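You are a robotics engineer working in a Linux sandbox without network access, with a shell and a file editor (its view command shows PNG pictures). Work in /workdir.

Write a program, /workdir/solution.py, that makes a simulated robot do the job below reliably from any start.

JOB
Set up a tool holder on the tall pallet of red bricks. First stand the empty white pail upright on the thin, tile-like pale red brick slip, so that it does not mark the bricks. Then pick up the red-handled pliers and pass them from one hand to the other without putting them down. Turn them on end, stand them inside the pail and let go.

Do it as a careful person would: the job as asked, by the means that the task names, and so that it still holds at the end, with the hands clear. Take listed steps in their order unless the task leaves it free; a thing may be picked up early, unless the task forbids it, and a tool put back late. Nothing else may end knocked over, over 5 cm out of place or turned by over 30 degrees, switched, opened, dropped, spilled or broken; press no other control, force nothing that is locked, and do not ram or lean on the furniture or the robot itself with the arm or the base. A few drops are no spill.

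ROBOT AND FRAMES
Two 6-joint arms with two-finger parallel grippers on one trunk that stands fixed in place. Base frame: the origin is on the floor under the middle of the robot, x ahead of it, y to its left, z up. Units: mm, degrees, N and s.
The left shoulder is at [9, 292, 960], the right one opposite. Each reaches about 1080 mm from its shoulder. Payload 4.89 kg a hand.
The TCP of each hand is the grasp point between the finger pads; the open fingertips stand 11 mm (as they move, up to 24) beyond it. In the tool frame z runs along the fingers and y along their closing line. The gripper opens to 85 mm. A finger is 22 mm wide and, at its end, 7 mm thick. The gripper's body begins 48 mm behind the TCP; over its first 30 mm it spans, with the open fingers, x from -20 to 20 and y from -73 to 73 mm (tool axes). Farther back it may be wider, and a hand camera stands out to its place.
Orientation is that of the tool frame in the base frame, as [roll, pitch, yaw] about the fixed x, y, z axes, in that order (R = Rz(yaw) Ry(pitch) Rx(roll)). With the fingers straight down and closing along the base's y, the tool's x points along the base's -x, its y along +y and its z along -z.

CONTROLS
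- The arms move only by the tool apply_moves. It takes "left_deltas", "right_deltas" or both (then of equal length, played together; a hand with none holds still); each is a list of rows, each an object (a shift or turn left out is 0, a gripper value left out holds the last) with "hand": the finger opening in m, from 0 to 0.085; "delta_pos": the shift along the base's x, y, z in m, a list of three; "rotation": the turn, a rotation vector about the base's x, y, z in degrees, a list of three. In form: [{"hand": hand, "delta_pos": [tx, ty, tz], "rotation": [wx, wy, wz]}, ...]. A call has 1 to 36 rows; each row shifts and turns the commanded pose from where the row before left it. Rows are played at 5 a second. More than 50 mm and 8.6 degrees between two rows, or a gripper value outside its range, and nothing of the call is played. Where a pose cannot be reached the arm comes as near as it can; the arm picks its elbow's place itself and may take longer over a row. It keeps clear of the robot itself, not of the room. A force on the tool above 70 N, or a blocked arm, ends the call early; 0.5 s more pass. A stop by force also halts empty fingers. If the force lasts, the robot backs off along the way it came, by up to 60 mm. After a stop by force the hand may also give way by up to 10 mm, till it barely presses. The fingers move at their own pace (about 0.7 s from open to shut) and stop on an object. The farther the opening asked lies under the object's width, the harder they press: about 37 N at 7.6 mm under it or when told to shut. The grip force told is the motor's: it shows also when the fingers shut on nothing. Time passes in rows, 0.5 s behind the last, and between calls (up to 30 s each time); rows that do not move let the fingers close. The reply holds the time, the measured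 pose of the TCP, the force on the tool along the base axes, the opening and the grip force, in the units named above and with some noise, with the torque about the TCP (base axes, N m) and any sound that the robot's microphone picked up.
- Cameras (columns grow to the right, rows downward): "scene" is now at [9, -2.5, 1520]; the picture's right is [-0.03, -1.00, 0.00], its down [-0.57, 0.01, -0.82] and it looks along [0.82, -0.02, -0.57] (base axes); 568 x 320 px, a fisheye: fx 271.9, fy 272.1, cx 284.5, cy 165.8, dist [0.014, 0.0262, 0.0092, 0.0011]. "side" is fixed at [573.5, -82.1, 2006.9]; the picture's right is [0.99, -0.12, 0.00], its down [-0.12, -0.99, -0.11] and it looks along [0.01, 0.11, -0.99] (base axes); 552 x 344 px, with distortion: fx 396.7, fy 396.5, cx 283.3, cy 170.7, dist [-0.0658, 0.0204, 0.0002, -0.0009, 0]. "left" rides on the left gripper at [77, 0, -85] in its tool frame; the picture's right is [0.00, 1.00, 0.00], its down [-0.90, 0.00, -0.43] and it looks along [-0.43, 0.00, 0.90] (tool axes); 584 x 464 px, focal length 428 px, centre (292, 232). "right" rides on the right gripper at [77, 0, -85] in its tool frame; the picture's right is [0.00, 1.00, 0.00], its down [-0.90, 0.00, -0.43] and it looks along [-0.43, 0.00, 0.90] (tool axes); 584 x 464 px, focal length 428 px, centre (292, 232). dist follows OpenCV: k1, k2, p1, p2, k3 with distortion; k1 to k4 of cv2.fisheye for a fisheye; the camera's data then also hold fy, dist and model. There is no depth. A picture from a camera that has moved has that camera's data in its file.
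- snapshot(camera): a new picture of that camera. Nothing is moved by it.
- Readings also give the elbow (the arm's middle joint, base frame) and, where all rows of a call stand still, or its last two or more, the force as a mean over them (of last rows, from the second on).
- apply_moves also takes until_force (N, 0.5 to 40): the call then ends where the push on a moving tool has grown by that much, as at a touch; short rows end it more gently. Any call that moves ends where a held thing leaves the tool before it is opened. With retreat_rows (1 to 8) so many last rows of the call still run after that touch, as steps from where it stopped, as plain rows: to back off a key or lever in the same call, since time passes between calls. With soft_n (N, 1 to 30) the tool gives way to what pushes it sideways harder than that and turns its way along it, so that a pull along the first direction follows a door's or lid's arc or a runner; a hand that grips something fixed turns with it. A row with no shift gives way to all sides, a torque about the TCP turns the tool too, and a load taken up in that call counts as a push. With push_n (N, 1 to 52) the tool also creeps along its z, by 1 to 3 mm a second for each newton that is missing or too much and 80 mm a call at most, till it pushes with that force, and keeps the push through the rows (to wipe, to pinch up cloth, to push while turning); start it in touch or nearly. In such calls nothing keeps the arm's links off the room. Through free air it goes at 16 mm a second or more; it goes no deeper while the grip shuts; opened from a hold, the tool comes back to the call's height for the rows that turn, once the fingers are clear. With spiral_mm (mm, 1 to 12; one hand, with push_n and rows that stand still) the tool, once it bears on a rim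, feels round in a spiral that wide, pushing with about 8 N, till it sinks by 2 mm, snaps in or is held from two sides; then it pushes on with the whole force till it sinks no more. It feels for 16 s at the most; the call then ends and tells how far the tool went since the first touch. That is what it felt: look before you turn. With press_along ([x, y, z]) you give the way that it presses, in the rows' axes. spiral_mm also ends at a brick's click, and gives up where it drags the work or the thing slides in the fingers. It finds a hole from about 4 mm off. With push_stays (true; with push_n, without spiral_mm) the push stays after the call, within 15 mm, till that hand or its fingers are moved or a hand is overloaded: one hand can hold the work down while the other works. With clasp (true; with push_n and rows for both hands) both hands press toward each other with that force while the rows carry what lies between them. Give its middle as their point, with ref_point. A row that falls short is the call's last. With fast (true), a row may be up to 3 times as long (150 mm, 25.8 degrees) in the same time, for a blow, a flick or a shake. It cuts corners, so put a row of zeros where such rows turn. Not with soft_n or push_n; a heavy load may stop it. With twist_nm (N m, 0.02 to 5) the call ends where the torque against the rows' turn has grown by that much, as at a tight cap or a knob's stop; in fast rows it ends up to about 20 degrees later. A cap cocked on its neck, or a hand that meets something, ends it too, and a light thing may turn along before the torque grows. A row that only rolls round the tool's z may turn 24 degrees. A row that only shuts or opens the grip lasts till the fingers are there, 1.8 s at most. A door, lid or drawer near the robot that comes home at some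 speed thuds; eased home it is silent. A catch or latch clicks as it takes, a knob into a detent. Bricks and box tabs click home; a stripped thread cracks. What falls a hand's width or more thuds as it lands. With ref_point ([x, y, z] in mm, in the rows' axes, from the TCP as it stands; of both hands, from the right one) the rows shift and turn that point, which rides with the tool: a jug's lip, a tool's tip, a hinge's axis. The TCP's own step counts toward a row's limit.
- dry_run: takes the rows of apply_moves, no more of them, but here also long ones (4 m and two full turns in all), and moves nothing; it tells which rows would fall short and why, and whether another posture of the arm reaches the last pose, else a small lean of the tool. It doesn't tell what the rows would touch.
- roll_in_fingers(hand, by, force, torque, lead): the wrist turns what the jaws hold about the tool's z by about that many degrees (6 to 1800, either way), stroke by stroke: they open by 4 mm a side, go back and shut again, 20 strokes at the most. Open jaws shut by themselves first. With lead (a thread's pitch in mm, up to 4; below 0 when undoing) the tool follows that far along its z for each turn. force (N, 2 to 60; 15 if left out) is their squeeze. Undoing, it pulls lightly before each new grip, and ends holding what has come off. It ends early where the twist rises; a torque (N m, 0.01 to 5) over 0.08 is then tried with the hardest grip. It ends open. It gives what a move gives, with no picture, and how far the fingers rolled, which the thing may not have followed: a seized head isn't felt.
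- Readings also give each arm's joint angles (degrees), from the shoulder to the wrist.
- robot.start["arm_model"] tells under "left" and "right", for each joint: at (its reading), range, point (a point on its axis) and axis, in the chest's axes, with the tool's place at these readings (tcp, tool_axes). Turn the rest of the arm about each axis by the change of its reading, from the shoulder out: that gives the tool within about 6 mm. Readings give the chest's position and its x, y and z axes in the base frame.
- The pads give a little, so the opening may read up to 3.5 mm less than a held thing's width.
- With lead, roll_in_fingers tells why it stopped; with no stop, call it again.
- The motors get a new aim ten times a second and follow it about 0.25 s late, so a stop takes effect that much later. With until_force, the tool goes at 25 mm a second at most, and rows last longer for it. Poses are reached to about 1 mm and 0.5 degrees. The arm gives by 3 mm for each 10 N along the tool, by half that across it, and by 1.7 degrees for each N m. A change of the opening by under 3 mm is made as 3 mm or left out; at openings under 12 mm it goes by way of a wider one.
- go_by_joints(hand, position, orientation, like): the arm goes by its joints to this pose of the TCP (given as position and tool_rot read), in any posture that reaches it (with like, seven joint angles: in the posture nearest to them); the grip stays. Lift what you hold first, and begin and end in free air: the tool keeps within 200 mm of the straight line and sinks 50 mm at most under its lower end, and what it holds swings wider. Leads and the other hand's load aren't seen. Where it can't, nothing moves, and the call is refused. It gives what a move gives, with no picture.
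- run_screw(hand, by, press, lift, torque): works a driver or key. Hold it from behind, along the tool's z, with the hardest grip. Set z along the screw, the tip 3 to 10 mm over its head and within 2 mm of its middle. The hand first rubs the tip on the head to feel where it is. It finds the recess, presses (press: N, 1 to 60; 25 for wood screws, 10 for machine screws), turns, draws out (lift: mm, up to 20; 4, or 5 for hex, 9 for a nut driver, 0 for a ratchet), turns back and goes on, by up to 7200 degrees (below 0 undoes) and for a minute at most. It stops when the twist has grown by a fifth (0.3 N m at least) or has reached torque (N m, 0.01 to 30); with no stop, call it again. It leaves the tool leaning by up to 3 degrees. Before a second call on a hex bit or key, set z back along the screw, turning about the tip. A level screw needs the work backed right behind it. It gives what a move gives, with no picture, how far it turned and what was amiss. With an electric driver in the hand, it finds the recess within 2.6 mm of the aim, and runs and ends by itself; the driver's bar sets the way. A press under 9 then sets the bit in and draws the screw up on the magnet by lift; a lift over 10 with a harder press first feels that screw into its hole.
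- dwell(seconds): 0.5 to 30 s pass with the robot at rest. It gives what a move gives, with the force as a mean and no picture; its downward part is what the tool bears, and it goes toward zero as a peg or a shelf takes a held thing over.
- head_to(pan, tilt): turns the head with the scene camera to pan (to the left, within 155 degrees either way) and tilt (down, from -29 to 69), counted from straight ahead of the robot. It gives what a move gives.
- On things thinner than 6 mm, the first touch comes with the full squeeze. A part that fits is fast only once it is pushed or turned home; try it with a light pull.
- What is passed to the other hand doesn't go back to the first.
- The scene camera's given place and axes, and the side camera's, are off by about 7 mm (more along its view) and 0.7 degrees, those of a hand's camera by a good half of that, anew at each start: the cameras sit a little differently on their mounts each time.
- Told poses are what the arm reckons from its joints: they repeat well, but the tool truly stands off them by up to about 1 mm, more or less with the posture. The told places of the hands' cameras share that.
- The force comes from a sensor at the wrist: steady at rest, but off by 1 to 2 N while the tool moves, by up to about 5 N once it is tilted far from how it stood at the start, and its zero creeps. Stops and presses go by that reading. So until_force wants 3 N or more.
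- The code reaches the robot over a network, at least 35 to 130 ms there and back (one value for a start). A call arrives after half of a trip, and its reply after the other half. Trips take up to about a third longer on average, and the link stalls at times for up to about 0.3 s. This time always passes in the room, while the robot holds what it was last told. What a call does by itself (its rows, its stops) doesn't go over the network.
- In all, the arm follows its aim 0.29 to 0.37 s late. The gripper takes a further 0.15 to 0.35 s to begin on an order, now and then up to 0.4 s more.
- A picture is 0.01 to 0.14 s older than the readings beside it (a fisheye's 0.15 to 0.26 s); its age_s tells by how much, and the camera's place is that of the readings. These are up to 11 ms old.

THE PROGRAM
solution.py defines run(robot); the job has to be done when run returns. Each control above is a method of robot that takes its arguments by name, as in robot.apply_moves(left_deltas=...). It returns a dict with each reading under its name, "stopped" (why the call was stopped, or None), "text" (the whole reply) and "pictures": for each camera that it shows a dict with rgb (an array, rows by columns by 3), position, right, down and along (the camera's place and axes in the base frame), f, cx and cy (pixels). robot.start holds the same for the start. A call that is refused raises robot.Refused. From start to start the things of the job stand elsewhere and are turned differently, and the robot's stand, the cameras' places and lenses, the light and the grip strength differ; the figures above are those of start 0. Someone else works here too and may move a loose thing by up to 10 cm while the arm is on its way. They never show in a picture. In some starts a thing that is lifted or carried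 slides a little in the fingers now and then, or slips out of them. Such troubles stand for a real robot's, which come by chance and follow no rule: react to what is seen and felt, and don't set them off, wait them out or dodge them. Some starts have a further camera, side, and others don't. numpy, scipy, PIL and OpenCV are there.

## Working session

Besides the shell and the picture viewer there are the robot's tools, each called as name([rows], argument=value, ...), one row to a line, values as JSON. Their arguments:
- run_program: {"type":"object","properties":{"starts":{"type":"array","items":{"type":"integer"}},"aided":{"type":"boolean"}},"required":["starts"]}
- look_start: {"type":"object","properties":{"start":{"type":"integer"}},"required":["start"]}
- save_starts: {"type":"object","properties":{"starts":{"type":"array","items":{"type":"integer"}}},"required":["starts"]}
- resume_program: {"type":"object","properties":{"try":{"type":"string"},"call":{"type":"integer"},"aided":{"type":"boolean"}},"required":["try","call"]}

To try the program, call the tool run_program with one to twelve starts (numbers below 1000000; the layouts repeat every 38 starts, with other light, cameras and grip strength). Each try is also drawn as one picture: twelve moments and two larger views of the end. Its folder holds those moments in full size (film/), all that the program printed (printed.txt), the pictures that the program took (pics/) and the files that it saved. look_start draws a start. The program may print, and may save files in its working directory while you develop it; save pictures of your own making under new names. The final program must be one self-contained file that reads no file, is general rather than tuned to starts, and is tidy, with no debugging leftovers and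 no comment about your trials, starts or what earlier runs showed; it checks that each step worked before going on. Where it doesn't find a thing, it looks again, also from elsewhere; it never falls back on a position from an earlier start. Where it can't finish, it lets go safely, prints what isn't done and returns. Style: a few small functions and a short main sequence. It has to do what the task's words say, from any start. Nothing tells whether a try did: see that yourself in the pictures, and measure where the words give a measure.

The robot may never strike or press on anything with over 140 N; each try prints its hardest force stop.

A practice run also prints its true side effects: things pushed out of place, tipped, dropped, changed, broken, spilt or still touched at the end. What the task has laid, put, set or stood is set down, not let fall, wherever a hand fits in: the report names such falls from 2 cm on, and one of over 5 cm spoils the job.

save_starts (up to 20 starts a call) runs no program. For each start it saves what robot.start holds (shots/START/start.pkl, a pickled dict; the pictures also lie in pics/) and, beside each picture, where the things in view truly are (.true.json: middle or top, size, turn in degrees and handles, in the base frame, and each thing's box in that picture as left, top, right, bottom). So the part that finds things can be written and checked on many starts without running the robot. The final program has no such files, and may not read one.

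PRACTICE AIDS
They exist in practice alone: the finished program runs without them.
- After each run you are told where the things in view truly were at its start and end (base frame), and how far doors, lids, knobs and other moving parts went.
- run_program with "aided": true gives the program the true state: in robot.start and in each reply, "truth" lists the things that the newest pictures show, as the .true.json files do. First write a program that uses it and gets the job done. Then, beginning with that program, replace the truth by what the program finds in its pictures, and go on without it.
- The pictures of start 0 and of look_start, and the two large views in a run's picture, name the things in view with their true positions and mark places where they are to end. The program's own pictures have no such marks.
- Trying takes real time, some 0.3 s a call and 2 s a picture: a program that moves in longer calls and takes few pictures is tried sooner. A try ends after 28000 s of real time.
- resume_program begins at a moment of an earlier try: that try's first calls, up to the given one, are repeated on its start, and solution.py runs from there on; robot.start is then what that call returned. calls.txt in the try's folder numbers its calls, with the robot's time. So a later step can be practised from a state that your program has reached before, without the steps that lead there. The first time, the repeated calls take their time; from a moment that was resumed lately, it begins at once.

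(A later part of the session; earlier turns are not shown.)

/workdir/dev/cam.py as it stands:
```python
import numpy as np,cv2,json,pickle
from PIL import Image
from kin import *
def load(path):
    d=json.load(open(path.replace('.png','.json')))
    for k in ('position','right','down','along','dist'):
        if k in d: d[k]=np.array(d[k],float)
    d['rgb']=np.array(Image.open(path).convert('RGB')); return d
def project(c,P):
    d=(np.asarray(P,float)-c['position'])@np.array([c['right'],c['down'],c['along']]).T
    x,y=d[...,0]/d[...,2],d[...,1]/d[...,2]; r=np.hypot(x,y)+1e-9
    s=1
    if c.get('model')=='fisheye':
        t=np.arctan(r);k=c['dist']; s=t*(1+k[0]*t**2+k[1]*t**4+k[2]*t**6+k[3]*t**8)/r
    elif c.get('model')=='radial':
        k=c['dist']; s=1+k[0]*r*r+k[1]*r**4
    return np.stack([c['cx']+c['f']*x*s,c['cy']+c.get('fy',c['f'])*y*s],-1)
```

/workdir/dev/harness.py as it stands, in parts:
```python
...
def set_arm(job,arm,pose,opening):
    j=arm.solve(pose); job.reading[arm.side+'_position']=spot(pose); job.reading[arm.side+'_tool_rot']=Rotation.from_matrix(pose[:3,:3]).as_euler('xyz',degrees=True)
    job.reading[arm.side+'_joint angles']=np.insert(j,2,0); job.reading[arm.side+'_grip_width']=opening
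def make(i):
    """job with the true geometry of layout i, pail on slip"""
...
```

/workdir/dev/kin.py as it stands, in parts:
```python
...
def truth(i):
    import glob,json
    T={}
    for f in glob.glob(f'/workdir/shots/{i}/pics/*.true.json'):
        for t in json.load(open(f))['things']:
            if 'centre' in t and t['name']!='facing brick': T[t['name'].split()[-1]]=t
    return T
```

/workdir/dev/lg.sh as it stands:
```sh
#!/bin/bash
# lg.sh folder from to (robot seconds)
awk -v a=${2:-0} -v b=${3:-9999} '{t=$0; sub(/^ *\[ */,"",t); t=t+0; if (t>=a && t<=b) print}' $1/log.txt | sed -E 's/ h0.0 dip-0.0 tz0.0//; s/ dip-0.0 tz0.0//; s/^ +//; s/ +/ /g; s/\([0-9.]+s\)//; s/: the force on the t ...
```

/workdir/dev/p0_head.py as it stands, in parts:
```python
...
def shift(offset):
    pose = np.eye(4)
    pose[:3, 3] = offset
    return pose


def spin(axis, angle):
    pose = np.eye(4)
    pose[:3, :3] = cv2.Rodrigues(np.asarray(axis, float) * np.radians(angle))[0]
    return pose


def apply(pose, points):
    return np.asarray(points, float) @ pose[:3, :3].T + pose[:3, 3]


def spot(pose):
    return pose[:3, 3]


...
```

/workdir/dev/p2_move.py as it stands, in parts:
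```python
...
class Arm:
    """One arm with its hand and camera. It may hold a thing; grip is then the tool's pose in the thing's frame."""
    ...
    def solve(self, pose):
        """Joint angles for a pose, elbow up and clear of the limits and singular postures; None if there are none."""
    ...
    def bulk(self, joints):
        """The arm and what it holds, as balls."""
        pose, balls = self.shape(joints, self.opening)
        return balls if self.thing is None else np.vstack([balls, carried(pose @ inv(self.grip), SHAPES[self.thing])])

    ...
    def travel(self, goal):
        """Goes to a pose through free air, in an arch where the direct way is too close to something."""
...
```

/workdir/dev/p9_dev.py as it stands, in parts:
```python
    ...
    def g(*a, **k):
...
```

run_program(starts=[5,3,2,22,9,16,36,17,18], aided=true)

```text
start 5: the program ran to its end; ended at 142 s after 75 calls; force stops 0; side effects: none; picture: runs/011_start5/film.png
truly, at the start (base frame, mm): gravel pail middle [519.0, 141.0, 1005.0], turned -91.0 degrees; brick slip middle [664.0, -160.0, 1066.0], turned 146.0 degrees; pliers middle [892.0, -68.0, 1065.0], turned 84.0 degrees; gravel pail top [519.0, 141.0, 949.0], turned -91.0 degrees; facing brick middle [641.0, -329.0, 1085.0], turned 176.0 degrees; facing brick middle [652.0, -202.0, 1001.0], turned 174.0 degrees
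truly, at the end (base frame, mm): gravel pail middle [661.0, -158.0, 1135.0], turned -150.0 degrees; brick slip middle [664.0, -160.0, 1066.0], turned 146.0 degrees; pliers middle [618.0, -145.0, 1163.0], turned -12.0 degrees; gravel pail top [661.0, -158.0, 1079.0], turned -150.0 degrees; facing brick middle [641.0, -329.0, 1085.0], turned 176.0 degrees; facing brick middle [631.0, -399.0, 1000.0], turned 174.0 degrees; facing brick middle [628.0, -465.0, 1001.0], turned 174.0 degrees; facing brick middle [637.0, -334.0, 1001.0], turned 174.0 degrees; facing brick middle [617.0, -530.0, 1001.0], turned 174.0 degrees; facing brick middle [647.0, -268.0, 1001.0], turned 174.0 degrees; facing brick middle [613.0, -597.0, 1001.0], turned 174.0 degrees
fault ('slip', [20, 22, 0])
Trouble: the slip is no longer where it was.
The pliers stand in the pail on the slip.

start 3: the program ran to its end; ended at 148 s after 77 calls; force stops 0; side effects: none; picture: runs/011_start3/film.png
truly, at the start (base frame, mm): gravel pail middle [465.0, 74.0, 1005.0], turned 157.0 degrees; brick slip middle [693.0, -131.0, 1066.0], turned 157.0 degrees; pliers middle [898.0, 5.0, 1065.0], turned 95.0 degrees; gravel pail top [465.0, 74.0, 949.0], turned 157.0 degrees; facing brick middle [676.0, -43.0, 1000.0], turned -174.0 degrees; facing brick middle [686.0, -109.0, 1001.0], turned -175.0 degrees; facing brick middle [689.0, -175.0, 1001.0], turned -175.0 degrees; facing brick middle [704.0, -301.0, 1085.0], turned -173.0 degrees; facing brick middle [674.0, 23.0, 1000.0], turned -174.0 degrees; facing brick middle [697.0, -240.0, 1001.0], turned -175.0 degrees
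truly, at the end (base frame, mm): gravel pail middle [696.0, -133.0, 1135.0], turned 154.0 degrees; brick slip middle [693.0, -131.0, 1066.0], turned 157.0 degrees; pliers middle [652.0, -120.0, 1163.0], turned -11.0 degrees; gravel pail top [696.0, -133.0, 1079.0], turned 154.0 degrees; facing brick middle [704.0, -301.0, 1085.0], turned -173.0 degrees
fault ('slip', [-30, 70, 0])
Trouble: the slip is no longer where it was.
The pliers stand in the pail on the slip.

start 2: the program ran to its end; ended at 153 s after 79 calls; force stops 0; side effects: none; picture: runs/011_start2/film.png
truly, at the start (base frame, mm): gravel pail middle [664.0, 68.0, 1005.0], turned 110.0 degrees; brick slip middle [638.0, -227.0, 1066.0], turned 147.0 degrees; pliers middle [866.0, -131.0, 1065.0], turned 85.0 degrees; gravel pail top [664.0, 68.0, 949.0], turned 110.0 degrees; facing brick middle [618.0, -396.0, 1085.0], turned 177.0 degrees; facing brick middle [627.0, -270.0, 1001.0], turned 175.0 degrees; facing brick middle [636.0, -204.0, 1001.0], turned 175.0 degrees
truly, at the end (base frame, mm): gravel pail middle [641.0, -224.0, 1135.0], turned 68.0 degrees; brick slip middle [638.0, -227.0, 1066.0], turned 147.0 degrees; pliers middle [596.0, -216.0, 1163.0], turned -2.0 degrees; gravel pail top [641.0, -224.0, 1079.0], turned 68.0 degrees; facing brick middle [618.0, -396.0, 1085.0], turned 177.0 degrees; facing brick middle [615.0, -401.0, 1001.0], turned 175.0 degrees; facing brick middle [609.0, -466.0, 1000.0], turned 175.0 degrees; facing brick middle [623.0, -335.0, 1001.0], turned 175.0 degrees; facing brick middle [607.0, -533.0, 1001.0], turned 175.0 degrees; facing brick middle [627.0, -270.0, 1001.0], turned 175.0 degrees; facing brick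 middle [597.0, -598.0, 1001.0], turned 175.0 degrees
fault ('pliers', [10, 28, 0])
Trouble: the pliers are no longer where they were.
The pliers stand in the pail on the slip.

start 22: the program ran to its end; ended at 195 s after 104 calls; force stops 0; side effects: none; picture: runs/011_start22/film.png
truly, at the start (base frame, mm): gravel pail middle [587.0, 9.0, 1005.0], turned 178.0 degrees; brick slip middle [764.0, -233.0, 1066.0], turned -170.0 degrees; pliers middle [863.0, -7.0, 1065.0], turned 128.0 degrees; gravel pail top [587.0, 9.0, 949.0], turned 178.0 degrees; facing brick middle [664.0, -114.0, 1000.0], turned -142.0 degrees; facing brick middle [703.0, -168.0, 1000.0], turned -142.0 degrees; facing brick middle [746.0, -217.0, 1001.0], turned -142.0 degrees
truly, at the end (base frame, mm): gravel pail middle [763.0, -233.0, 1135.0], turned 148.0 degrees; brick slip middle [764.0, -233.0, 1066.0], turned -170.0 degrees; pliers middle [726.0, -213.0, 1161.0], turned -37.0 degrees; gravel pail top [763.0, -234.0, 1079.0], turned 148.0 degrees
fault ('drop', ['pass_pliers'], 0.1)
Trouble: the held thing left the tool (test).
Trouble: stopped in row 6 (left hand): the held thing left the tool.
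The pliers stand in the pail on the slip.

start 9: the program ran to its end; ended at 186 s after 96 calls; force stops 0; side effects: none; picture: runs/011_start9/film.png
truly, at the start (base frame, mm): gravel pail middle [461.0, 129.0, 1005.0], turned -80.0 degrees; brick slip middle [651.0, -161.0, 1066.0], turned 148.0 degrees; pliers middle [876.0, -60.0, 1065.0], turned 86.0 degrees; gravel pail top [461.0, 129.0, 949.0], turned -80.0 degrees; facing brick middle [635.0, -330.0, 1085.0], turned 178.0 degrees; facing brick middle [641.0, -203.0, 1001.0], turned 176.0 degrees; facing brick middle [649.0, -137.0, 1001.0], turned 176.0 degrees; facing brick middle [639.0, -269.0, 1001.0], turned 176.0 degrees; facing brick middle [649.0, -71.0, 1000.0], turned 176.0 degrees; facing brick middle [631.0, -335.0, 1001.0], turned 176.0 degrees; facing brick middle [658.0, -5.0, 1000.0], turned 176.0 degrees
truly, at the end (base frame, mm): gravel pail middle [651.0, -163.0, 1135.0], turned -128.0 degrees; brick slip middle [651.0, -161.0, 1066.0], turned 148.0 degrees; pliers middle [612.0, -142.0, 1163.0], turned -16.0 degrees; gravel pail top [651.0, -163.0, 1079.0], turned -128.0 degrees; facing brick middle [635.0, -330.0, 1085.0], turned 178.0 degrees; facing brick middle [628.0, -400.0, 1000.0], turned 176.0 degrees; facing brick middle [626.0, -467.0, 1001.0], turned 176.0 degrees; facing brick middle [631.0, -335.0, 1001.0], turned 176.0 degrees; facing brick middle [618.0, -532.0, 1001.0], turned 176.0 degrees; facing brick middle [639.0, -269.0, 1001.0], turned 176.0 degrees
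fault ('drop', ['stand_pliers'], 0.01)
Trouble: the held thing left the tool (test).
The pliers stand in the pail on the slip.

start 16: the program ran to its end; ended at 182 s after 92 calls; force stops 0; side effects: none; picture: runs/011_start16/film.png
truly, at the start (base frame, mm): gravel pail middle [490.0, 181.0, 1005.0], turned -104.0 degrees; brick slip middle [659.0, -100.0, 1066.0], turned 151.0 degrees; pliers middle [877.0, 14.0, 1065.0], turned 90.0 degrees; gravel pail top [490.0, 181.0, 949.0], turned -104.0 degrees; facing brick middle [652.0, -270.0, 1085.0], turned -179.0 degrees; facing brick middle [651.0, -143.0, 1001.0], turned 180.0 degrees; facing brick middle [652.0, -209.0, 1001.0], turned 180.0 degrees; facing brick middle [654.0, -77.0, 1001.0], turned 179.0 degrees; facing brick middle [649.0, -275.0, 1001.0], turned 179.0 degrees; facing brick middle [651.0, -11.0, 1000.0], turned 180.0 degrees; facing brick middle [655.0, 55.0, 1000.0], turned 180.0 degrees; facing brick middle [649.0, -341.0, 1000.0], turned 180.0 degrees
truly, at the end (base frame, mm): gravel pail middle [656.0, -100.0, 1135.0], turned -151.0 degrees; brick slip middle [659.0, -100.0, 1066.0], turned 151.0 degrees; pliers middle [610.0, -91.0, 1163.0], turned 0.0 degrees; gravel pail top [656.0, -100.0, 1079.0], turned -151.0 degrees; facing brick middle [652.0, -270.0, 1085.0], turned -179.0 degrees; facing brick middle [652.0, -407.0, 1001.0], turned 179.0 degrees; facing brick middle [649.0, -341.0, 1000.0], turned 180.0 degrees; facing brick middle [648.0, -473.0, 1001.0], turned 180.0 degrees; facing brick middle [649.0, -275.0, 1001.0], turned 179.0 degrees; facing brick middle [651.0, -539.0, 1001.0], turned 179.0 degrees
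fault ('drop', ['stand_pliers'], 0.01)
Trouble: the held thing left the tool (test).
The pliers stand in the pail on the slip.

start 36: the program ran to its end; ended at 183 s after 93 calls; force stops 0; side effects: none; picture: runs/011_start36/film.png
truly, at the start (base frame, mm): gravel pail middle [549.0, 183.0, 1005.0], turned 68.0 degrees; brick slip middle [735.0, -112.0, 1066.0], turned 147.0 degrees; pliers middle [962.0, -14.0, 1065.0], turned 85.0 degrees; gravel pail top [549.0, 183.0, 949.0], turned 68.0 degrees
truly, at the end (base frame, mm): gravel pail middle [734.0, -113.0, 1135.0], turned 23.0 degrees; brick slip middle [735.0, -112.0, 1066.0], turned 147.0 degrees; pliers middle [690.0, -99.0, 1163.0], turned -12.0 degrees; gravel pail top [734.0, -113.0, 1079.0], turned 23.0 degrees; facing brick middle [716.0, -281.0, 1085.0], turned 177.0 degrees
fault ('stuck', 'pass_pliers')
Trouble: test.
Trouble: test.
The pliers stand in the pail on the slip.

start 17: the program ran to its end; ended at 156 s after 78 calls; force stops 0; side effects: none; picture: runs/011_start17/film.png
truly, at the start (base frame, mm): gravel pail middle [609.0, 147.0, 1005.0], turned -70.0 degrees; brick slip middle [623.0, -130.0, 1066.0], turned 156.0 degrees; pliers middle [832.0, 1.0, 1065.0], turned 94.0 degrees; gravel pail top [609.0, 147.0, 949.0], turned -70.0 degrees; facing brick middle [630.0, -300.0, 1085.0], turned -174.0 degrees; facing brick middle [619.0, -173.0, 1001.0], turned -176.0 degrees; facing brick middle [617.0, -107.0, 1001.0], turned -176.0 degrees; facing brick middle [609.0, -42.0, 1000.0], turned -176.0 degrees; facing brick middle [625.0, -239.0, 1001.0], turned -176.0 degrees; facing brick middle [607.0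, 25.0, 1000.0], turned -176.0 degrees; facing brick middle [628.0, -306.0, 1001.0], turned -176.0 degrees
truly, at the end (base frame, mm): gravel pail middle [621.0, -128.0, 1135.0], turned -82.0 degrees; brick slip middle [623.0, -130.0, 1066.0], turned 156.0 degrees; pliers middle [578.0, -113.0, 1163.0], turned -19.0 degrees; gravel pail top [622.0, -128.0, 1079.0], turned -82.0 degrees; facing brick middle [630.0, -300.0, 1085.0], turned -174.0 degrees; facing brick middle [633.0, -370.0, 1000.0], turned -176.0 degrees; facing brick middle [641.0, -437.0, 1001.0], turned -176.0 degrees; facing brick middle [628.0, -306.0, 1001.0], turned -176.0 degrees; facing brick middle [642.0, -502.0, 1001.0], turned -176.0 degrees; facing brick middle [625.0, -239.0, 1001.0], turned -176.0 degrees
fault ('stuck', 'set_down_pail')
Trouble: test.
Trouble: test.
Trouble: the right hand has no free way to its goal.
The pliers stand in the pail on the slip.

start 18: the program ran to its end; ended at 221 s after 122 calls; force stops 0; side effects: none; picture: runs/011_start18/film.png
truly, at the start (base frame, mm): gravel pail middle [447.0, 128.0, 1005.0], turned -116.0 degrees; brick slip middle [639.0, -150.0, 1066.0], turned 148.0 degrees; pliers middle [864.0, -48.0, 1065.0], turned 86.0 degrees; gravel pail top [447.0, 128.0, 949.0], turned -116.0 degrees; facing brick middle [623.0, -319.0, 1085.0], turned 178.0 degrees; facing brick middle [629.0, -192.0, 1001.0], turned 176.0 degrees; facing brick middle [627.0, -258.0, 1001.0], turned 176.0 degrees; facing brick middle [620.0, -325.0, 1001.0], turned 176.0 degrees; facing brick middle [636.0, -127.0, 1001.0], turned 176.0 degrees; facing brick middle [616.0, -390.0, 1000.0], turned 176.0 degrees; facing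 brick middle [637.0, -61.0, 1000.0], turned 176.0 degrees; facing brick middle [615.0, -456.0, 1001.0], turned 176.0 degrees; facing brick middle [645.0, 5.0, 1000.0], turned 177.0 degrees
truly, at the end (base frame, mm): gravel pail middle [634.0, -151.0, 1135.0], turned -135.0 degrees; brick slip middle [639.0, -150.0, 1066.0], turned 148.0 degrees; pliers middle [595.0, -173.0, 1163.0], turned 34.0 degrees; gravel pail top [634.0, -151.0, 1079.0], turned -135.0 degrees; facing brick middle [623.0, -319.0, 1085.0], turned 178.0 degrees; facing brick middle [616.0, -390.0, 1000.0], turned 176.0 degrees; facing brick middle [615.0, -456.0, 1001.0], turned 176.0 degrees; facing brick middle [620.0, -325.0, 1001.0], turned 176.0 degrees; facing brick middle [607.0, -521.0, 1001.0], turned 176.0 degrees; facing brick middle [627.0, -258.0, 1001.0], turned 176.0 degrees; facing brick middle [606.0, -588.0, 1001.0], turned 176.0 degrees
fault ('stuck', 'stand_pliers')
Trouble: the slip is no longer where it was.
Trouble: test.
Trouble: test.
Trouble: the pail is no longer where it was.
The pliers stand in the pail on the slip.
```

```bash
cd /workdir && echo 22; dev/lg.sh runs/011_start22 0 999 150 | grep -B7 -A12 "row 6 (left hand): the held" | grep -v "^\[.*\] >" | head -16; echo 17; dev/lg.sh runs/011_start17 0 999 150 | grep -B6 -m1 "no free"; echo 18; dev/lg.sh runs/011_start18 0 999 170 | grep -B5 -A4 "no longer" | grep -v "^\[.*\] >"
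```

```text
22
[ 95.5 #51] find_pliers [775.6 64. 951.8] h-30.6 | err [ 0.7 -1.5 -1.2] ty -31.0 tilt 1 
[ 98.5 #53] find_pliers [775.8 64.8 953. ] h-30.4 | err [ 0.9 -0.7 0. ] ty -31.0 tilt 1 
[ 98.5 #53] plan_pliers left [-6.2 0. 17. ] z[0.5, 0.0, -0.87] x[-0.87, 0.0, -0.5] 
[106.7 #55] left 1 0.082 p [380.0, 399.5, 1330.9] w 82.0 F [0.7, -0.5, 0.6] 
[110.6 #57] fit_pliers [775.1 65.1 954. ] h-31.1 dip-0.0 tz0.1 | err [ 0.2 -0.5 1. ] ty -31.0 tilt 1 misfit 0.32 
[114.5 #59] left 7 p [770.3, 68.3, 960.7] w 82.0 F [1.3, 0.5, -1.6] stopped in row 7 (left hand) TOUCH
[117.7 #61] left 1 0.0 p [770.3, 68.4, 969.4] w 49.2 F [0.2, 0.1, -2.5] 
[119.3 #62] left 9 p [769.7, 68.5, 1054.3] w 18.0 F [0.7, -0.4, -2.2] stopped in row 6 (left hand): the held thing left the tool; the commanded pose i
[119.3 #62] !! TROUBLE in pick_up_pliers stopped in row 6 (left hand): the held thing left the tool
[128.4 #67] find_pail [ 762.5 -232.9 1193.7] | err [-0.5 0.1 -1.3] ty 148.0 tilt 0 
[128.4 #67] find_covered_slip [ 762.5 -233.1 1071.7] h10.3 | err [-1.5 -0.1 -3.3] ty -170.0 tilt 0 
[131.6 #69] find_pliers [771.5 60. 954.9] h-29.6 | err [ 0.7 -1.6 1.9] ty -30.0 tilt 1 
[131.6 #69] plan_pliers right [-6.2 0. 17. ] z[0.5, 0.0, -0.87] x[-0.87, 0.0, -0.5] 
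[135.2 #70] right 1 0.082 p [742.0, 62.9, 1118.9] w 82.4 F [-0.3, 0.7, 1.2] 
[139.9 #72] fit_pliers [771.6 61.2 954. ] h-30.0 | err [ 0.8 -0.4 1. ] ty -30.0 tilt 1 misfit 0.23 
[143.7 #74] right 7 p [766.0, 64.6, 961.3] w 82.4 F [-1.1, 2.2, 1.7] stopped in row 7 (right hand) TOUCH
17
[ 37.8 #20] > clear_hands
[ 46.0 #22] > locate_slip
[ 50.8 #24] find_slip [ 621.8 -130.6 1073.6] h156.0 | err [-1.2 -0.6 -1.4] ty 156.0 tilt 0 
[ 50.8 #24] > recover
[ 50.8 #24] > clear_hands
[ 58.2 #27] > put_down
[ 58.2 #27] !! TROUBLE in put_down the right hand has no free way to its goal
18
[ 26.3 #16] find_pail [ 447. 127.1 1064.4] | err [-0. -0.9 -0.6] ty -116.0 tilt 0 
[ 30.8 #18] right 12 p [447.2, 61.2, 1036.5] w 40.0 F [0.0, -0.1, 0.9] 
[ 32.3 #19] right 1 0.0 p [447.2, 61.2, 1036.7] w 5.6 F [1.1, -0.1, 1.1] 
[ 38.0 #22] find_covered_slip [ 627.1 -143.1 1071.9] h148.0 | err [-11.9 6.9 -3.1] ty 148.0 tilt 0 
[ 38.0 #22] !! TROUBLE in set_down_pail the slip is no longer where it was
[ 48.1 #26] find_slip [ 637. -150.6 1072.7] h148.1 | err [-2. -0.6 -2.3] ty 148.0 tilt 0 
--
[156.9 #86] plan_standing (330, 180, 14)[ 664.3 -165.8 1307.2] z[-0.84, 0.49, 0.24] x[-0.21, 0.12, -0.97] 
[164.2 #88] fit_pliers [ 687.8 -178.4 1307.3] h-28.6 dip75.6 tz104.4 | err [-5.2 -5.4 0.3] ty -29.0 tilt 104 misfit 0.47 
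[164.2 #88] see_held_pliers grip [-73.1 0.4 5.6] z[0.97, -0.02, -0.26] x[0.26, 0.02, 0.97] 
[164.2 #88] plan_standing (150, 0, 14)[ 611. -135. 1307.2] z[-0.84, 0.49, -0.24] x[0.21, -0.12, -0.97] 
[166.4 #90] find_pail [ 586.2 -159.4 1193.6] | err [ 0.2 -0.4 -1.4] ty -117.0 tilt 0 
[166.4 #90] !! TROUBLE in stand_pliers the pail is no longer where it was
[171.7 #93] find_pail [ 585. -158.2 1196.1] | err [-1. 0.8 1.1] ty -117.0 tilt 0 
```

```bash
cd /workdir && dev/lg.sh runs/011_start18 148 167 190; python3 - <<'EOF'
import json
for l in open('/workdir/runs/011_start18/truth.jsonl'):
    d=json.loads(l)
    if 76<d['n']<92: print(d['n'],d['cam'],[round(x) for x in d['pos']],[(t['name'][-6:],t['centre'],t['tilt']) for t in d['truth'] if 'centre' in t and 'slip' not in t['name']])
EOF
ls runs/011_start18/pics/*.png | xargs -n1 basename | tr '\n' ' '; sed -n 84,91p runs/011_start18/calls.txt
```

```text
[148.7 #79] fit_pliers [ 820.5 -157.4 1066.3] h89.5 dip0.0 tz0.0 | err [ 0.1 -1.4 3.3] ty 90.0 tilt 0 misfit 0.41 
[152.4 #81] right 7 p [819.3, -220.4, 1070.8] w 82.4 F [2.5, 0.8, 4.2] 
[155.6 #83] right 1 0.0 p [819.9, -220.7, 1077.9] w 55.2 F [1.8, -1.8, 3.8] 
[156.9 #85] fit_pliers [ 820.3 -159. 1090.5] h89.4 dip14.7 tz14.7 | err [-0.1 -0. 1.5] ty 90.0 tilt 18 misfit 0.29 
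[156.9 #85] see_held_pliers grip [-67. -0.2 14.8] z[0.7, -0.01, -0.71] x[0.71, 0.0, 0.7] 
[156.9 #85] > stand_pliers
[156.9 #86] fit_pliers [ 820.5 -158.7 1089.4] h89.7 dip16.4 tz16.5 | err [0.1 0.3 1.4] ty 90.0 tilt 18 misfit 0.27 
[156.9 #86] see_held_pliers grip [-68.1 0.2 13.7] z[0.72, -0.02, -0.69] x[0.69, 0.0, 0.72] 
[156.9 #86] plan_standing (330, 180, 14)[ 664.3 -165.8 1307.2] z[-0.84, 0.49, 0.24] x[-0.21, 0.12, -0.97] 
[164.2 #88] fit_pliers [ 687.8 -178.4 1307.3] h-28.6 dip75.6 tz104.4 | err [-5.2 -5.4 0.3] ty -29.0 tilt 104 misfit 0.47 
[164.2 #88] see_held_pliers grip [-73.1 0.4 5.6] z[0.97, -0.02, -0.26] x[0.26, 0.02, 0.97] 
[164.2 #88] plan_standing (150, 0, 14)[ 611. -135. 1307.2] z[-0.84, 0.49, -0.24] x[0.21, -0.12, -0.97] 
[166.4 #90] find_pail [ 586.2 -159.4 1193.6] | err [ 0.2 -0.4 -1.4] ty -117.0 tilt 0 
[166.4 #90] !! TROUBLE in stand_pliers the pail is no longer where it was
[166.4 #90] > recover
[166.4 #90] > clear_hands
79 right [818, -229, 1272] [('l pail', [638.0, -150.0, 1135.0], 0), ('pliers', [828.0, -156.0, 1063.0], 0)]
85 right [821, -195, 1234] [('l pail', [638.0, -150.0, 1135.0], 0), ('pliers', [828.0, -159.0, 1089.0], 18)]
86 right [822, -195, 1234] [('l pail', [638.0, -150.0, 1135.0], 0), ('pliers', [828.0, -159.0, 1088.0], 18)]
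88 right [572, -114, 1411] [('l pail', [586.0, -159.0, 1135.0], 0), ('pliers', [693.0, -173.0, 1307.0], 104)]
90 right [495, -72, 1412] [('l pail', [586.0, -159.0, 1135.0], 0), ('pliers', [616.0, -130.0, 1307.0], 104)]
000_left.png 000_right.png 000_scene.png 000_side.png 006_scene.png 007_scene.png 009_right.png 012_scene.png 014_left.png 020_right.png 028_right.png 033_left.png 038_right.png 046_right.png 048_scene.png 050_right.png 056_left.png 063_left.png 065_left.png 069_left.png 070_right.png 075_right.png 084_left.png 095_right.png 097_right.png 101_right.png 108_right.png 109_right.png 112_right.png 114_right.png 117_left.png 122_left.png 129_left.png 136_left.png 138_right.png 141_right.png 143_right.png 149_right.png 84 156.9 s apply_moves
85 157.0 s snapshot
86 157.2 s snapshot
87 164.2 s apply_moves
88 164.3 s snapshot
89 166.4 s apply_moves
90 166.4 s snapshot
91 168.1 s dwell
```

```bash
cd /workdir/dev && cat > t18.py <<'EOF'
from harness import *
from cam import load
def tool_of(pic):
    A=np.array([[0,1,0],[-0.9035,0,-0.4286],[-0.4286,0,0.9035]]); C=np.array([pic['right'],pic['down'],pic['along']])
    T=np.eye(4); T[:3,:3]=C.T@A; T[:3,3]=pic['position']-T[:3,:3]@[77,0,-85]; return T
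job=make(18); arm=job.taker=job.arms[1]; P='/workdir/runs/011_start18/pics/'
a,b=tool_of(load(P+'109_right.png')),tool_of(load(P+'112_right.png'))
arm.thing='pliers'; arm.grip=shift([-68.1,.2,13.7])@spin(Y,90+43.8)@spin(Z,180); set_arm(job,arm,a,55)
def fake_play(self,poses,**o):
    for p in poses:
        j=arm.solve(p); B=arm.bulk(j); loc=B[:,:3]-spot(job.pail); g=np.hypot(np.maximum(norm(loc[:,:2],axis=1)-72,0),np.maximum(loc[:,2],0))-B[:,3]
        print(spot(p),apply(p@inv(arm.grip),86*X),j.round(),g[:-9].min().round(),g[-9:].min().round())
Arm.play=fake_play
arm.travel(b)
EOF
python3 t18.py
```

```text
[ 807.3 -218.3 1144.3] [ 809.5  -74.2 1088.2] [-4. 36. 46. 80. 60. 86.] 62.0 68.0
[ 793.1 -217.3 1166.4] [ 795.2  -73.2 1110.2] [-4. 34. 46. 78. 60. 86.] 50.0 53.0
[ 778.1 -216.2 1187.9] [ 780.3  -72.1 1131.8] [-4. 32. 46. 76. 60. 86.] 39.0 38.0
[ 762.4 -215.1 1208.9] [ 764.5  -71.  1152.8] [-4. 30. 46. 74. 60. 86.] 28.0 23.0
[ 745.9 -213.9 1229.4] [ 748.1  -69.8 1173.2] [-4. 28. 46. 72. 60. 86.] 25.0 6.0
[ 728.8 -212.7 1249.2] [ 730.9  -68.5 1193. ] [-4. 26. 46. 70. 60. 86.] 36.0 10.0
[ 710.9 -211.4 1268.4] [ 713.1  -67.3 1212.3] [-4. 24. 46. 68. 60. 86.] 55.0 20.0
[ 692.4 -210.1 1287. ] [ 694.6  -65.9 1230.9] [-4. 22. 46. 66. 60. 86.] 73.0 32.0
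[ 687.  -206.7 1288.9] [ 683.1  -65.7 1225.4] [-3. 22. 46. 67. 63. 84.] 74.0 25.0
[ 681.9 -203.8 1291.3] [ 672.4  -66.5 1220.5] [-2. 21. 46. 67. 66. 82.] 75.0 19.0
[ 677.1 -201.2 1294.3] [ 662.4  -68.4 1216.2] [-0. 21. 45. 68. 69. 79.] 77.0 14.0
[ 672.6 -198.9 1297.9] [ 653.3  -71.3 1212.6] [ 1. 20. 45. 69. 71. 77.] 79.0 11.0
[ 668.2 -196.9 1302.1] [ 644.9  -75.  1209.7] [ 2. 20. 45. 69. 74. 74.] 83.0 9.0
[ 664.1 -195.1 1307. ] [ 637.4  -79.6 1207.7] [ 3. 19. 45. 70. 77. 72.] 87.0 8.0
[ 660.2 -193.6 1312.6] [ 630.7  -84.9 1206.5] [ 5. 19. 45. 71. 80. 70.] 92.0 7.0
[ 656.4 -192.2 1318.8] [ 624.7  -90.8 1206.3] [ 6. 18. 45. 71. 83. 67.] 98.0 7.0
[ 652.6 -190.9 1325.7] [ 619.5  -97.3 1207. ] [ 7. 18. 44. 72. 85. 65.] 105.0 9.0
[ 649.  -189.8 1333.2] [ 615.  -104.3 1208.8] [ 8. 17. 44. 73. 88. 63.] 112.0 11.0
[ 645.4 -188.8 1341.3] [ 611.1 -111.7 1211.6] [10. 17. 44. 73. 91. 60.] 121.0 14.0
[ 641.7 -187.8 1350.1] [ 607.8 -119.5 1215.5] [11. 17. 44. 74. 94. 58.] 130.0 18.0
[ 638.  -187.  1359.5] [ 605.  -127.5 1220.5] [12. 16. 44. 75. 97. 55.] 140.0 24.0
[ 634.1 -186.1 1369.5] [ 602.7 -135.7 1226.7] [ 13.  16.  44.  75. 100.  53.] 151.0 30.0
[ 630.1 -185.4 1380.1] [ 600.8 -144.1 1233.9] [ 15.  15.  43.  76. 102.  51.] 162.0 38.0
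[ 626.  -184.7 1391.2] [ 599.1 -152.6 1242.3] [ 16.  15.  43.  77. 105.  48.] 174.0 47.0
[ 621.5 -184.  1402.9] [ 597.6 -161.1 1251.8] [ 17.  14.  43.  77. 108.  46.] 187.0 56.0
[ 616.8 -183.4 1415.1] [ 596.3 -169.7 1262.4] [ 18.  14.  43.  78. 111.  44.] 201.0 67.0
[ 634.  -177.7 1402.4] [ 613.5 -163.9 1249.7] [ 18.  15.  43.  80. 111.  44.] 188.0 54.0
[ 650.8 -172.1 1389.2] [ 630.3 -158.3 1236.5] [ 18.  17.  43.  81. 111.  44.] 175.0 41.0
[ 667.3 -166.6 1375.4] [ 646.7 -152.8 1222.7] [ 18.  19.  43.  83. 111.  44.] 161.0 27.0
```

```bash
cd /workdir/dev && ls && cat build.sh && wc -l p*.py && cat p0_head.py && cat p2_move.py
```

```text
build.sh
calib.py
cam.py
charts.py
ed.py
exp1.py
faults.py
final_v1.py
fitmodel.py
fitmodel2.py
harness.py
kin.py
lg.sh
meas.py
mont.py
p0_head.py
p1_see.py
p2_move.py
p2_move.v2
p3_job.py
p3_job.v1
p3_job.v2
p8_fault.py
p9_dev.py
seeh.py
slips.txt
t15.py
t18.py
t_cov.py
t_gain.py
t_moved.py
t_pass.py
t_plan.py
t_retake.py
t_way.py
test_kin.py
test_see.py
wb.py
#!/bin/bash
cd /workdir/dev
P="p0_head.py p1_see.py p2_move.py p3_job.py"
case "$1" in final) ;; fault) P="$P p9_dev.py p8_fault.py faults.py";; *) P="$P p9_dev.py";; esac
cat $P > ../solution.py
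python3 -m py_compile ../solution.py && wc -l ../solution.py
   85 p0_head.py
  303 p1_see.py
  288 p2_move.py
  491 p3_job.py
   40 p8_fault.py
   70 p9_dev.py
 1277 total
"""Stand the white pail on the brick slip, pass the pliers from hand to hand and stand them in the pail.

Lengths are in mm and angles in degrees. A pose is a 4 x 4 matrix in the base frame. The slip's frame
lies in the middle of its top, the pail's in the middle of its rim, and the pliers' in their middle,
with x toward the jaws and z out of the flat side.
"""
from itertools import product

import cv2
import numpy as np
from numpy.linalg import inv, norm
from scipy import ndimage
from scipy.optimize import least_squares, minimize
from scipy.spatial.transform import Rotation

X, Y, Z = np.eye(3)

SLIP_HALF, SLIP_THICK = np.array([100.0, 56.0]), 18.0
RIM_RADIUS, PAIL_HEIGHT, PAIL_DEPTH, PAIL_TAPER = 68.0, 120.0, 116.0, 6.0
PLIERS_HALF, PLIERS_THICK, PIVOT = 86.0, 16.0, 45.0
# Stations of one handle: along the pliers, off their middle line, radius.
HANDLE = np.array([[-79.7, 20.4, 6.4], [-60, 21.1, 6.6], [-40, 20.7, 6.6], [-20, 19.3, 6.8],
                   [0, 16.2, 7.2], [6.5, 14.9, 8.2], [8, 14.7, 8.6]])

RED = 0.42

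LOOSE_BRICK, BRICK_ON_EDGE = 58.0, 112.0

UPPER_ARM, FOREARM, WRIST_OFFSET, WRIST_LINK, HAND_LENGTH, MAST_RADIUS = 425.0, 392.0, 134.0, 100.0, 242.1, 90.0

PAIL_OPENING, PLIERS_OPENING, PAIL_LIFT = 40.0, 82.0, 45.0

# The space that is searched, as its lowest and its highest corner.
AREA = np.array([[260.0, -600.0, 880.0], [1160.0, 600.0, 1260.0]])


class Trouble(Exception):
    """A step did not work out."""


# ---------------------------------------------------------------- geometry

def shift(offset):
    pose = np.eye(4)
    pose[:3, 3] = offset
    return pose


def spin(axis, angle):
    pose = np.eye(4)
    pose[:3, :3] = cv2.Rodrigues(np.asarray(axis, float) * np.radians(angle))[0]
    return pose


def apply(pose, points):
    return np.asarray(points, float) @ pose[:3, :3].T + pose[:3, 3]


def spot(pose):
    return pose[:3, 3]


def heading(pose):
    return np.degrees(np.arctan2(pose[1, 0], pose[0, 0]))


def turn_between(a, b):
    """Rotation vector in the base frame that takes pose a to pose b."""
    return Rotation.from_matrix(b[:3, :3] @ a[:3, :3].T).as_rotvec(degrees=True)


def circle(count):
    angles = np.linspace(0, 2 * np.pi, count, endpoint=False)
    return np.column_stack([np.cos(angles), np.sin(angles), np.zeros(count)])


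def level_grid(low, high, cell, height):
    x, y = np.meshgrid(np.arange(low[0], high[0], cell), np.arange(low[1], high[1], cell), indexing="ij")
    return np.stack([x, y, np.full_like(x, height)], -1)


def in_area(point):
    return bool(np.all(point > AREA[0]) and np.all(point < AREA[1]) and norm(point[:2]) < AREA[1, 0])


# ---------------------------------------------------------------- moving

# The pail and the pliers as balls in their own frames, each a row of x, y, z and radius.
SHAPES = {"pail": np.array([(*(radius * point + depth * Z), 18) for point in circle(8)
                            for radius, depth in ((52, -20), (48, -60), (42, -102))]),
          "pliers": np.array([(x, y, 0, 14.0) for x in (-74, -40, -5) for y in (-16, 16)]
                             + [(x, 0, 0, 12) for x in (30, 52, 74)])}


def gap_between(a, b):
    """Least gap between two sets of balls."""
    return (norm(a[:, None, :3] - b[:, :3], axis=2) - a[:, None, 3] - b[:, 3]).min()


def carried(pose, balls):
    return np.column_stack([apply(pose, balls[:, :3]), balls[:, 3]])


def tip_length(opening):
    """How far the fingertips stand beyond the TCP; they swing on an arc."""
    return np.sqrt(57.2 ** 2 - (opening / 2 - 5) ** 2) - 32.2


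def hand_balls(opening):
    """The hand in its tool frame; the first four balls are the finger pads."""
    side, tip = opening / 2, tip_length(opening)
    fingers = [(0, s * (side + out), z, r) for out, z, r in ((4, tip - 9, 9), (6, tip - 27, 11), (14, tip - 46, 16))
               for s in (1, -1)]
    links = [(0, s * (30 + side / 2), -60, 22) for s in (1, -1)]
    return np.array(fingers + links + [(0, 0, -80, 32), (0, 0, -115, 42), (0, 0, -155, 42), (0, 0, -200, 44),
                                       (0, 0, -250, 52), (77, 0, -88, 30), (48, 0, -105, 24)], float)


class Room:
    """What the arms have to keep off: a map of heights with its distance field, and the pail with its content."""
    CELL = 10.0

    def __init__(self, job):
        self.job, self.grid = job, level_grid(*AREA, self.CELL, 0.0)
        self.set_heights(np.full(self.grid.shape[:2], AREA[1, 2] - PAIL_HEIGHT))

    def set_heights(self, heights):
        self.heights = heights
        levels = np.arange(AREA[0, 2], AREA[1, 2] + 200, self.CELL)
        self.field = ndimage.distance_transform_edt(levels > heights[..., None], self.CELL) - self.CELL / 2

    def chart(self, view, slip, deck):
        """Marks the bricks, where the picture is red both at their top and at their foot, and pale ones on them."""
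        top = slip[2, 3] - SLIP_THICK
        red, green, blue = np.stack([view.colours(self.grid + z * Z) for z in (deck + 10, top, top + LOOSE_BRICK)], 1)
        slip_red, slip_green, slip_blue = np.median(view.colours(apply(slip, circle(40) * 35)), axis=1)
        reddish = red - green > min(36, 0.7 * (slip_red - slip_green))
        bricks = ndimage.binary_opening(ndimage.binary_closing(reddish[0] & reddish[1], iterations=2), iterations=2)
        on_slip = np.all(abs(apply(inv(slip), view.at_height(self.grid + (top + LOOSE_BRICK) * Z, slip[2, 3]))[..., :2])
                         < SLIP_HALF + 35, -1)
        loose = ndimage.binary_opening(bricks & reddish[2] & (blue[2] > 0.82 * slip_blue) & ~on_slip, iterations=2)
        heights = np.where(bricks, top, deck)
        heights[np.all(abs(apply(inv(slip), self.grid)[..., :2]) < SLIP_HALF, -1)] = slip[2, 3]
        heights[ndimage.binary_dilation(loose)] = top + LOOSE_BRICK
        self.set_heights(heights)

    def chart_around(self, view, point, top):
        """Adds the bricks that a picture from above shows around a point."""
        red, green, blue = view.colours(self.grid + top * Z)
        near = norm((self.grid - point)[..., :2], axis=-1) < 220
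        bricks = ndimage.binary_opening(near & (red > np.minimum(1.4 * green + 8, blue + 85)))
        self.set_heights(np.where(bricks, np.maximum(self.heights, top), self.heights))

    def height_at(self, points):
        cells = (points[:, :2] - AREA[0, :2]).T / self.CELL
        return ndimage.map_coordinates(self.heights, cells, order=0, mode="nearest")

    def clearance(self, balls, with_pail=True):
        points = balls[:, :3]
        gaps = ndimage.map_coordinates(self.field, (points - AREA[0]).T / self.CELL, order=1, mode="nearest")
        gaps = np.hypot(gaps, np.maximum(AREA[0, 0] - points[:, 0], 0))
        gaps = np.minimum(gaps, norm(points[:, :2], axis=1) - MAST_RADIUS)
        if with_pail and self.job.pail is not None and not self.job.holder("pail"):
            local = points - spot(self.job.pail) - self.job.released() * (2 * PLIERS_HALF - PAIL_DEPTH) * Z
            outside = np.maximum([norm(local[:, :2], axis=1) - RIM_RADIUS - 4, local[:, 2]], 0)
            gaps = np.minimum(gaps, norm(outside, axis=0))
        return (gaps - balls[:, 3]).min()


class Arm:
    """One arm with its hand and camera. It may hold a thing; grip is then the tool's pose in the thing's frame."""

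    def __init__(self, job, side):
        self.job, self.side, self.sign = job, side, 1 if side == "left" else -1
        start = job.robot.start
        model = start["arm_model"][side]
        self.base = np.add(model["point"][0], start["chest position"])
        self.limits = np.delete(np.array(model["range"], float), 2, 0) + [6, -6]
        self.limits[2, 0], self.limits[4] = 14, (20, 160)
        self.thing, self.grip = None, None
        self.rest = shift([380, 400 * self.sign, 1330]) @ spin(Y, 180)
        picture = start["pictures"].get(side) or job.robot.snapshot(camera=side)["pictures"][side]
        self.mount = mount_error(View(picture), self.pose, self.opening)
        self.grey = pad_grey(View(picture, mount=self.mount), self.pose, self.opening)

    @property
    def other(self):
        return next(arm for arm in self.job.arms if arm is not self)

    @property
    def pose(self):
        pose = shift(self.job.reading[self.side + "_position"])
        pose[:3, :3] = Rotation.from_euler("xyz", self.job.reading[self.side + "_tool_rot"], degrees=True).as_matrix()
        return pose

    @property
    def joints(self):
        return np.delete(self.job.reading[self.side + "_joint angles"], 2)

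    @property
    def opening(self):
        return self.job.reading[self.side + "_grip_width"]

    def view(self):
        return View(self.job.call("snapshot", camera=self.side)["pictures"][self.side], self.grey, self.mount)

    def solve(self, pose):
        """Joint angles for a pose, elbow up and clear of the limits and singular postures; None if there are none."""
        along = pose[:3, 2]
        wrist = spot(pose) - HAND_LENGTH * along - self.base
        if norm(wrist[:2]) < 2 * WRIST_OFFSET:
            return None
        bearing = np.arctan2(wrist[1], wrist[0]) + self.sign * np.arcsin(WRIST_OFFSET / norm(wrist[:2]))
        plane = spin(Z, np.degrees(bearing))[:3, :3]
        along, wrist, up = along @ plane, wrist @ plane, pose[:3, 0] @ plane
        pitch = np.arctan2(-along[0], -along[2])
        link = np.array([np.cos(pitch), 0, -np.sin(pitch)])
        out, _, rise = wrist - WRIST_LINK * link
        bend = (out ** 2 + rise ** 2 - UPPER_ARM ** 2 - FOREARM ** 2) / (2 * UPPER_ARM * FOREARM)
        if abs(bend) > 1:
            return None
        elbow = np.arccos(bend)
        shoulder = np.arctan2(out, rise) - np.arctan2(FOREARM * np.sin(elbow), UPPER_ARM + FOREARM * bend)
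        roll = np.arctan2(self.sign * np.cross(link, up) @ along, -link @ up)
        joints = np.degrees([-self.sign * bearing, shoulder, elbow, shoulder + elbow - pitch,
                             np.arccos(np.clip(-self.sign * along[1], -1, 1)), roll])
        return joints if np.all((joints > self.limits[:, 0]) & (joints < self.limits[:, 1])) else None

    def shape(self, joints, opening=85.0):
        """The tool's pose at these joint angles, and the hand and the links as balls."""
        side = -self.sign * Y
        upper = shift(self.base) @ spin(Z, -self.sign * joints[0]) @ spin(Y, joints[1])
        fore = upper @ shift(UPPER_ARM * Z) @ spin(Y, joints[2])
        wrist = fore @ shift(FOREARM * Z + WRIST_OFFSET * side) @ spin(Y, -joints[3])
        pose = (wrist @ shift(WRIST_LINK * X) @ spin(self.sign * X, joints[4] - 90) @ spin(Y, 180)
                @ shift(HAND_LENGTH * Z) @ spin(-self.sign * Z, joints[5]))
        links = [carried(upper, np.array([(*(138 * side + z * Z), 62) for z in np.linspace(120, UPPER_ARM, 5)])),
                 carried(fore, np.array([(0, 0, z, r) for z, r in zip(np.linspace(0, FOREARM, 7), (66, 52, 46, 46, 46, 48, 56))])),
                 carried(wrist, np.array([(0, 0, 0, 56), (*(-65 * side), 48), (50, 0, 0, 46), (WRIST_LINK, 0, 0, 54)]))]
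        return pose, np.vstack([carried(pose, hand_balls(opening))] + links)

    def bulk(self, joints):
        """The arm and what it holds, as balls."""
        pose, balls = self.shape(joints, self.opening)
        return balls if self.thing is None else np.vstack([balls, carried(pose @ inv(self.grip), SHAPES[self.thing])])

    def strain(self, poses, opening=85.0, pads=True, with_pail=True):
        """How awkward the worst of the poses is: infinite where one is out of reach or too near something."""
        postures = [self.solve(pose) for pose in poses]
        if any(joints is None for joints in postures):
            return np.inf
        gap = min(self.job.room.clearance(self.shape(joints, opening)[1][0 if pads else 6:], with_pail)
                  for joints in postures)
        slack = np.minimum(postures - self.limits[:, 0], self.limits[:, 1] - postures).min()
        return np.inf if gap < 4 else max(35 - gap, 0) + max(15 - slack, 0)

    def play(self, poses, **options):
        """Goes through the poses, a row each; tells whether a touch that was asked for ended the move."""
        rows = [{"delta_pos": ((spot(b) - spot(a)) / 1000).tolist(), "rotation": turn_between(a, b).tolist()}
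                for a, b in zip([self.pose] + poses, poses)]
        for first in range(0, len(rows), 36):
            reply = self.job.call("apply_moves", **{self.side + "_deltas": rows[first:first + 36]}, **options)
            if reply["stopped"] and options and "as was asked" in reply["stopped"]:
                return True
            if reply["stopped"]:
                raise Trouble(reply["stopped"].split(";")[0])
        return False

    def line_to(self, goal, step):
        start = self.pose
        way, turn = spot(goal) - spot(start), turn_between(start, goal)
        count = int(max(norm(way) / step, norm(turn) / 5)) + 1
        return [shift(spot(start) + way * t) @ spin(turn, t) @ shift(-spot(start)) @ start
                for t in np.linspace(0, 1, count + 1)[1:]]

    def slide(self, goal, step=25.0):
        self.play(self.line_to(goal, step))

    def feel(self, goal, force=4.0):
        """Goes slowly toward the goal; tells how far short of it a touch ended the move."""
        touched = self.play(self.line_to(goal, 5.0), until_force=force)
        return norm(spot(goal) - spot(self.pose)) if touched else 0.0

    def set_opening(self, opening):
        self.job.call("apply_moves", **{self.side + "_deltas": [{"hand": opening / 1000}]})

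    def grips(self, thing):
        """Whether the opening is that of a grip on the thing."""
        return 1.2 < self.opening < 12 if thing == "pail" else 18 < self.opening < 64

    def take(self, thing, grip):
        self.set_opening(0)
        if not self.grips(thing):
            self.set_opening(PAIL_OPENING if thing == "pail" else PLIERS_OPENING)
            raise Trouble(f"the {self.side} hand missed the {thing}")
        self.thing, self.grip = thing, grip

    def let_go(self, opening, distance):
        self.thing = None
        self.set_opening(opening)
        self.slide(backed(self.pose, distance), 20)

    def lift(self, height):
        """Lifts the hand, drawing it in toward its shoulder as far as the reach requires."""
        inward, top = (self.base - spot(self.pose)) * [1, 1, 0], lifted(self.pose, height)
        goals = (shift(inward * share) @ top for share in np.arange(0, 0.2, 0.005))
        self.slide(next((goal for goal in goals if self.solve(goal) is not None), top), 18)

    def withdraw(self):
        """Backs the empty hand off whatever it is at, and parks it."""
        if norm(spot(self.pose) - spot(self.rest)) > 20:
            goals = (backed(self.pose, distance) for distance in (70, 45, 20))
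            self.slide(next((goal for goal in goals if np.isfinite(self.strain([goal], pads=False))), self.pose))
            self.park()

    def gap_along(self, postures):
        others, gaps = self.other.bulk(self.other.joints), []
        for balls in map(self.bulk, postures):
            gaps.append(min(self.job.room.clearance(balls), gap_between(balls, others)))
        return np.array(gaps)

    def route(self, stops):
        """Postures, a row apart, on straight lines in joint space through the stops."""
        postures, pace = [], 1.0 if self.thing is None else 0.7
        for a, b in zip(stops, stops[1:]):
            poses = [self.shape(joints)[0] for joints in np.linspace(a, b, 9)]
            rows = max(max(norm(spot(p) - spot(q)) / 42, norm(turn_between(p, q)) / 7.5) for p, q in zip(poses, poses[1:]))
            postures += list(np.linspace(a, b, int(8 * rows / pace + 1.99))[1:])
        return postures

    def raised(self, joints):
        """The posture and some above it: by a swing of the shoulder, or straight up."""
        swung = [joints - angle * np.array([0, 1, 0, 1, 0, 0]) for angle in (0, 5, 10, 16, 24)]
        straight = [self.solve(lifted(self.shape(joints)[0], height)) for height in (70, 140, 210)]
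        return swung + [posture for posture in straight if posture is not None]

    def travel(self, goal):
        """Goes to a pose through free air, in an arch where the direct way is too close to something."""
        start, end = self.joints, self.solve(goal)
        if end is None:
            raise Trouble(f"the {self.side} hand cannot reach its goal")
        first, last = self.gap_along([start, end])
        if last < 0:
            raise Trouble(f"the {self.side} hand has no room at its goal")
        arches = sorted(product(self.raised(start), self.raised(end)), key=lambda arch: norm(np.subtract(arch, [start, end])))
        for between, margin, (up, down) in product(([], [self.solve(self.rest)]), (20, 10), arches):
            postures = self.route([start, up, *between, down, end])
            if self.gap_along(postures or [end]).min() >= min(margin, first - 3, last - 3):
                self.play([self.shape(joints)[0] for joints in postures[:-1]] + [goal])
                return
        raise Trouble(f"the {self.side} hand has no free way to its goal")

    def park(self):
        if norm(spot(self.pose) - spot(self.rest)) > 20:
            self.travel(self.rest)


def backed(pose, distance):
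    return pose @ shift(-distance * Z)


def lifted(pose, distance):
    return shift(distance * Z) @ pose


def cheapest(options, what):
    """The option with the least cost; each is a tuple that begins with its cost."""
    best = min(options, key=lambda option: option[0], default=(np.inf,))
    if not np.isfinite(best[0]):
        raise Trouble(f"there is no way to {what}")
    return best[1:]
```

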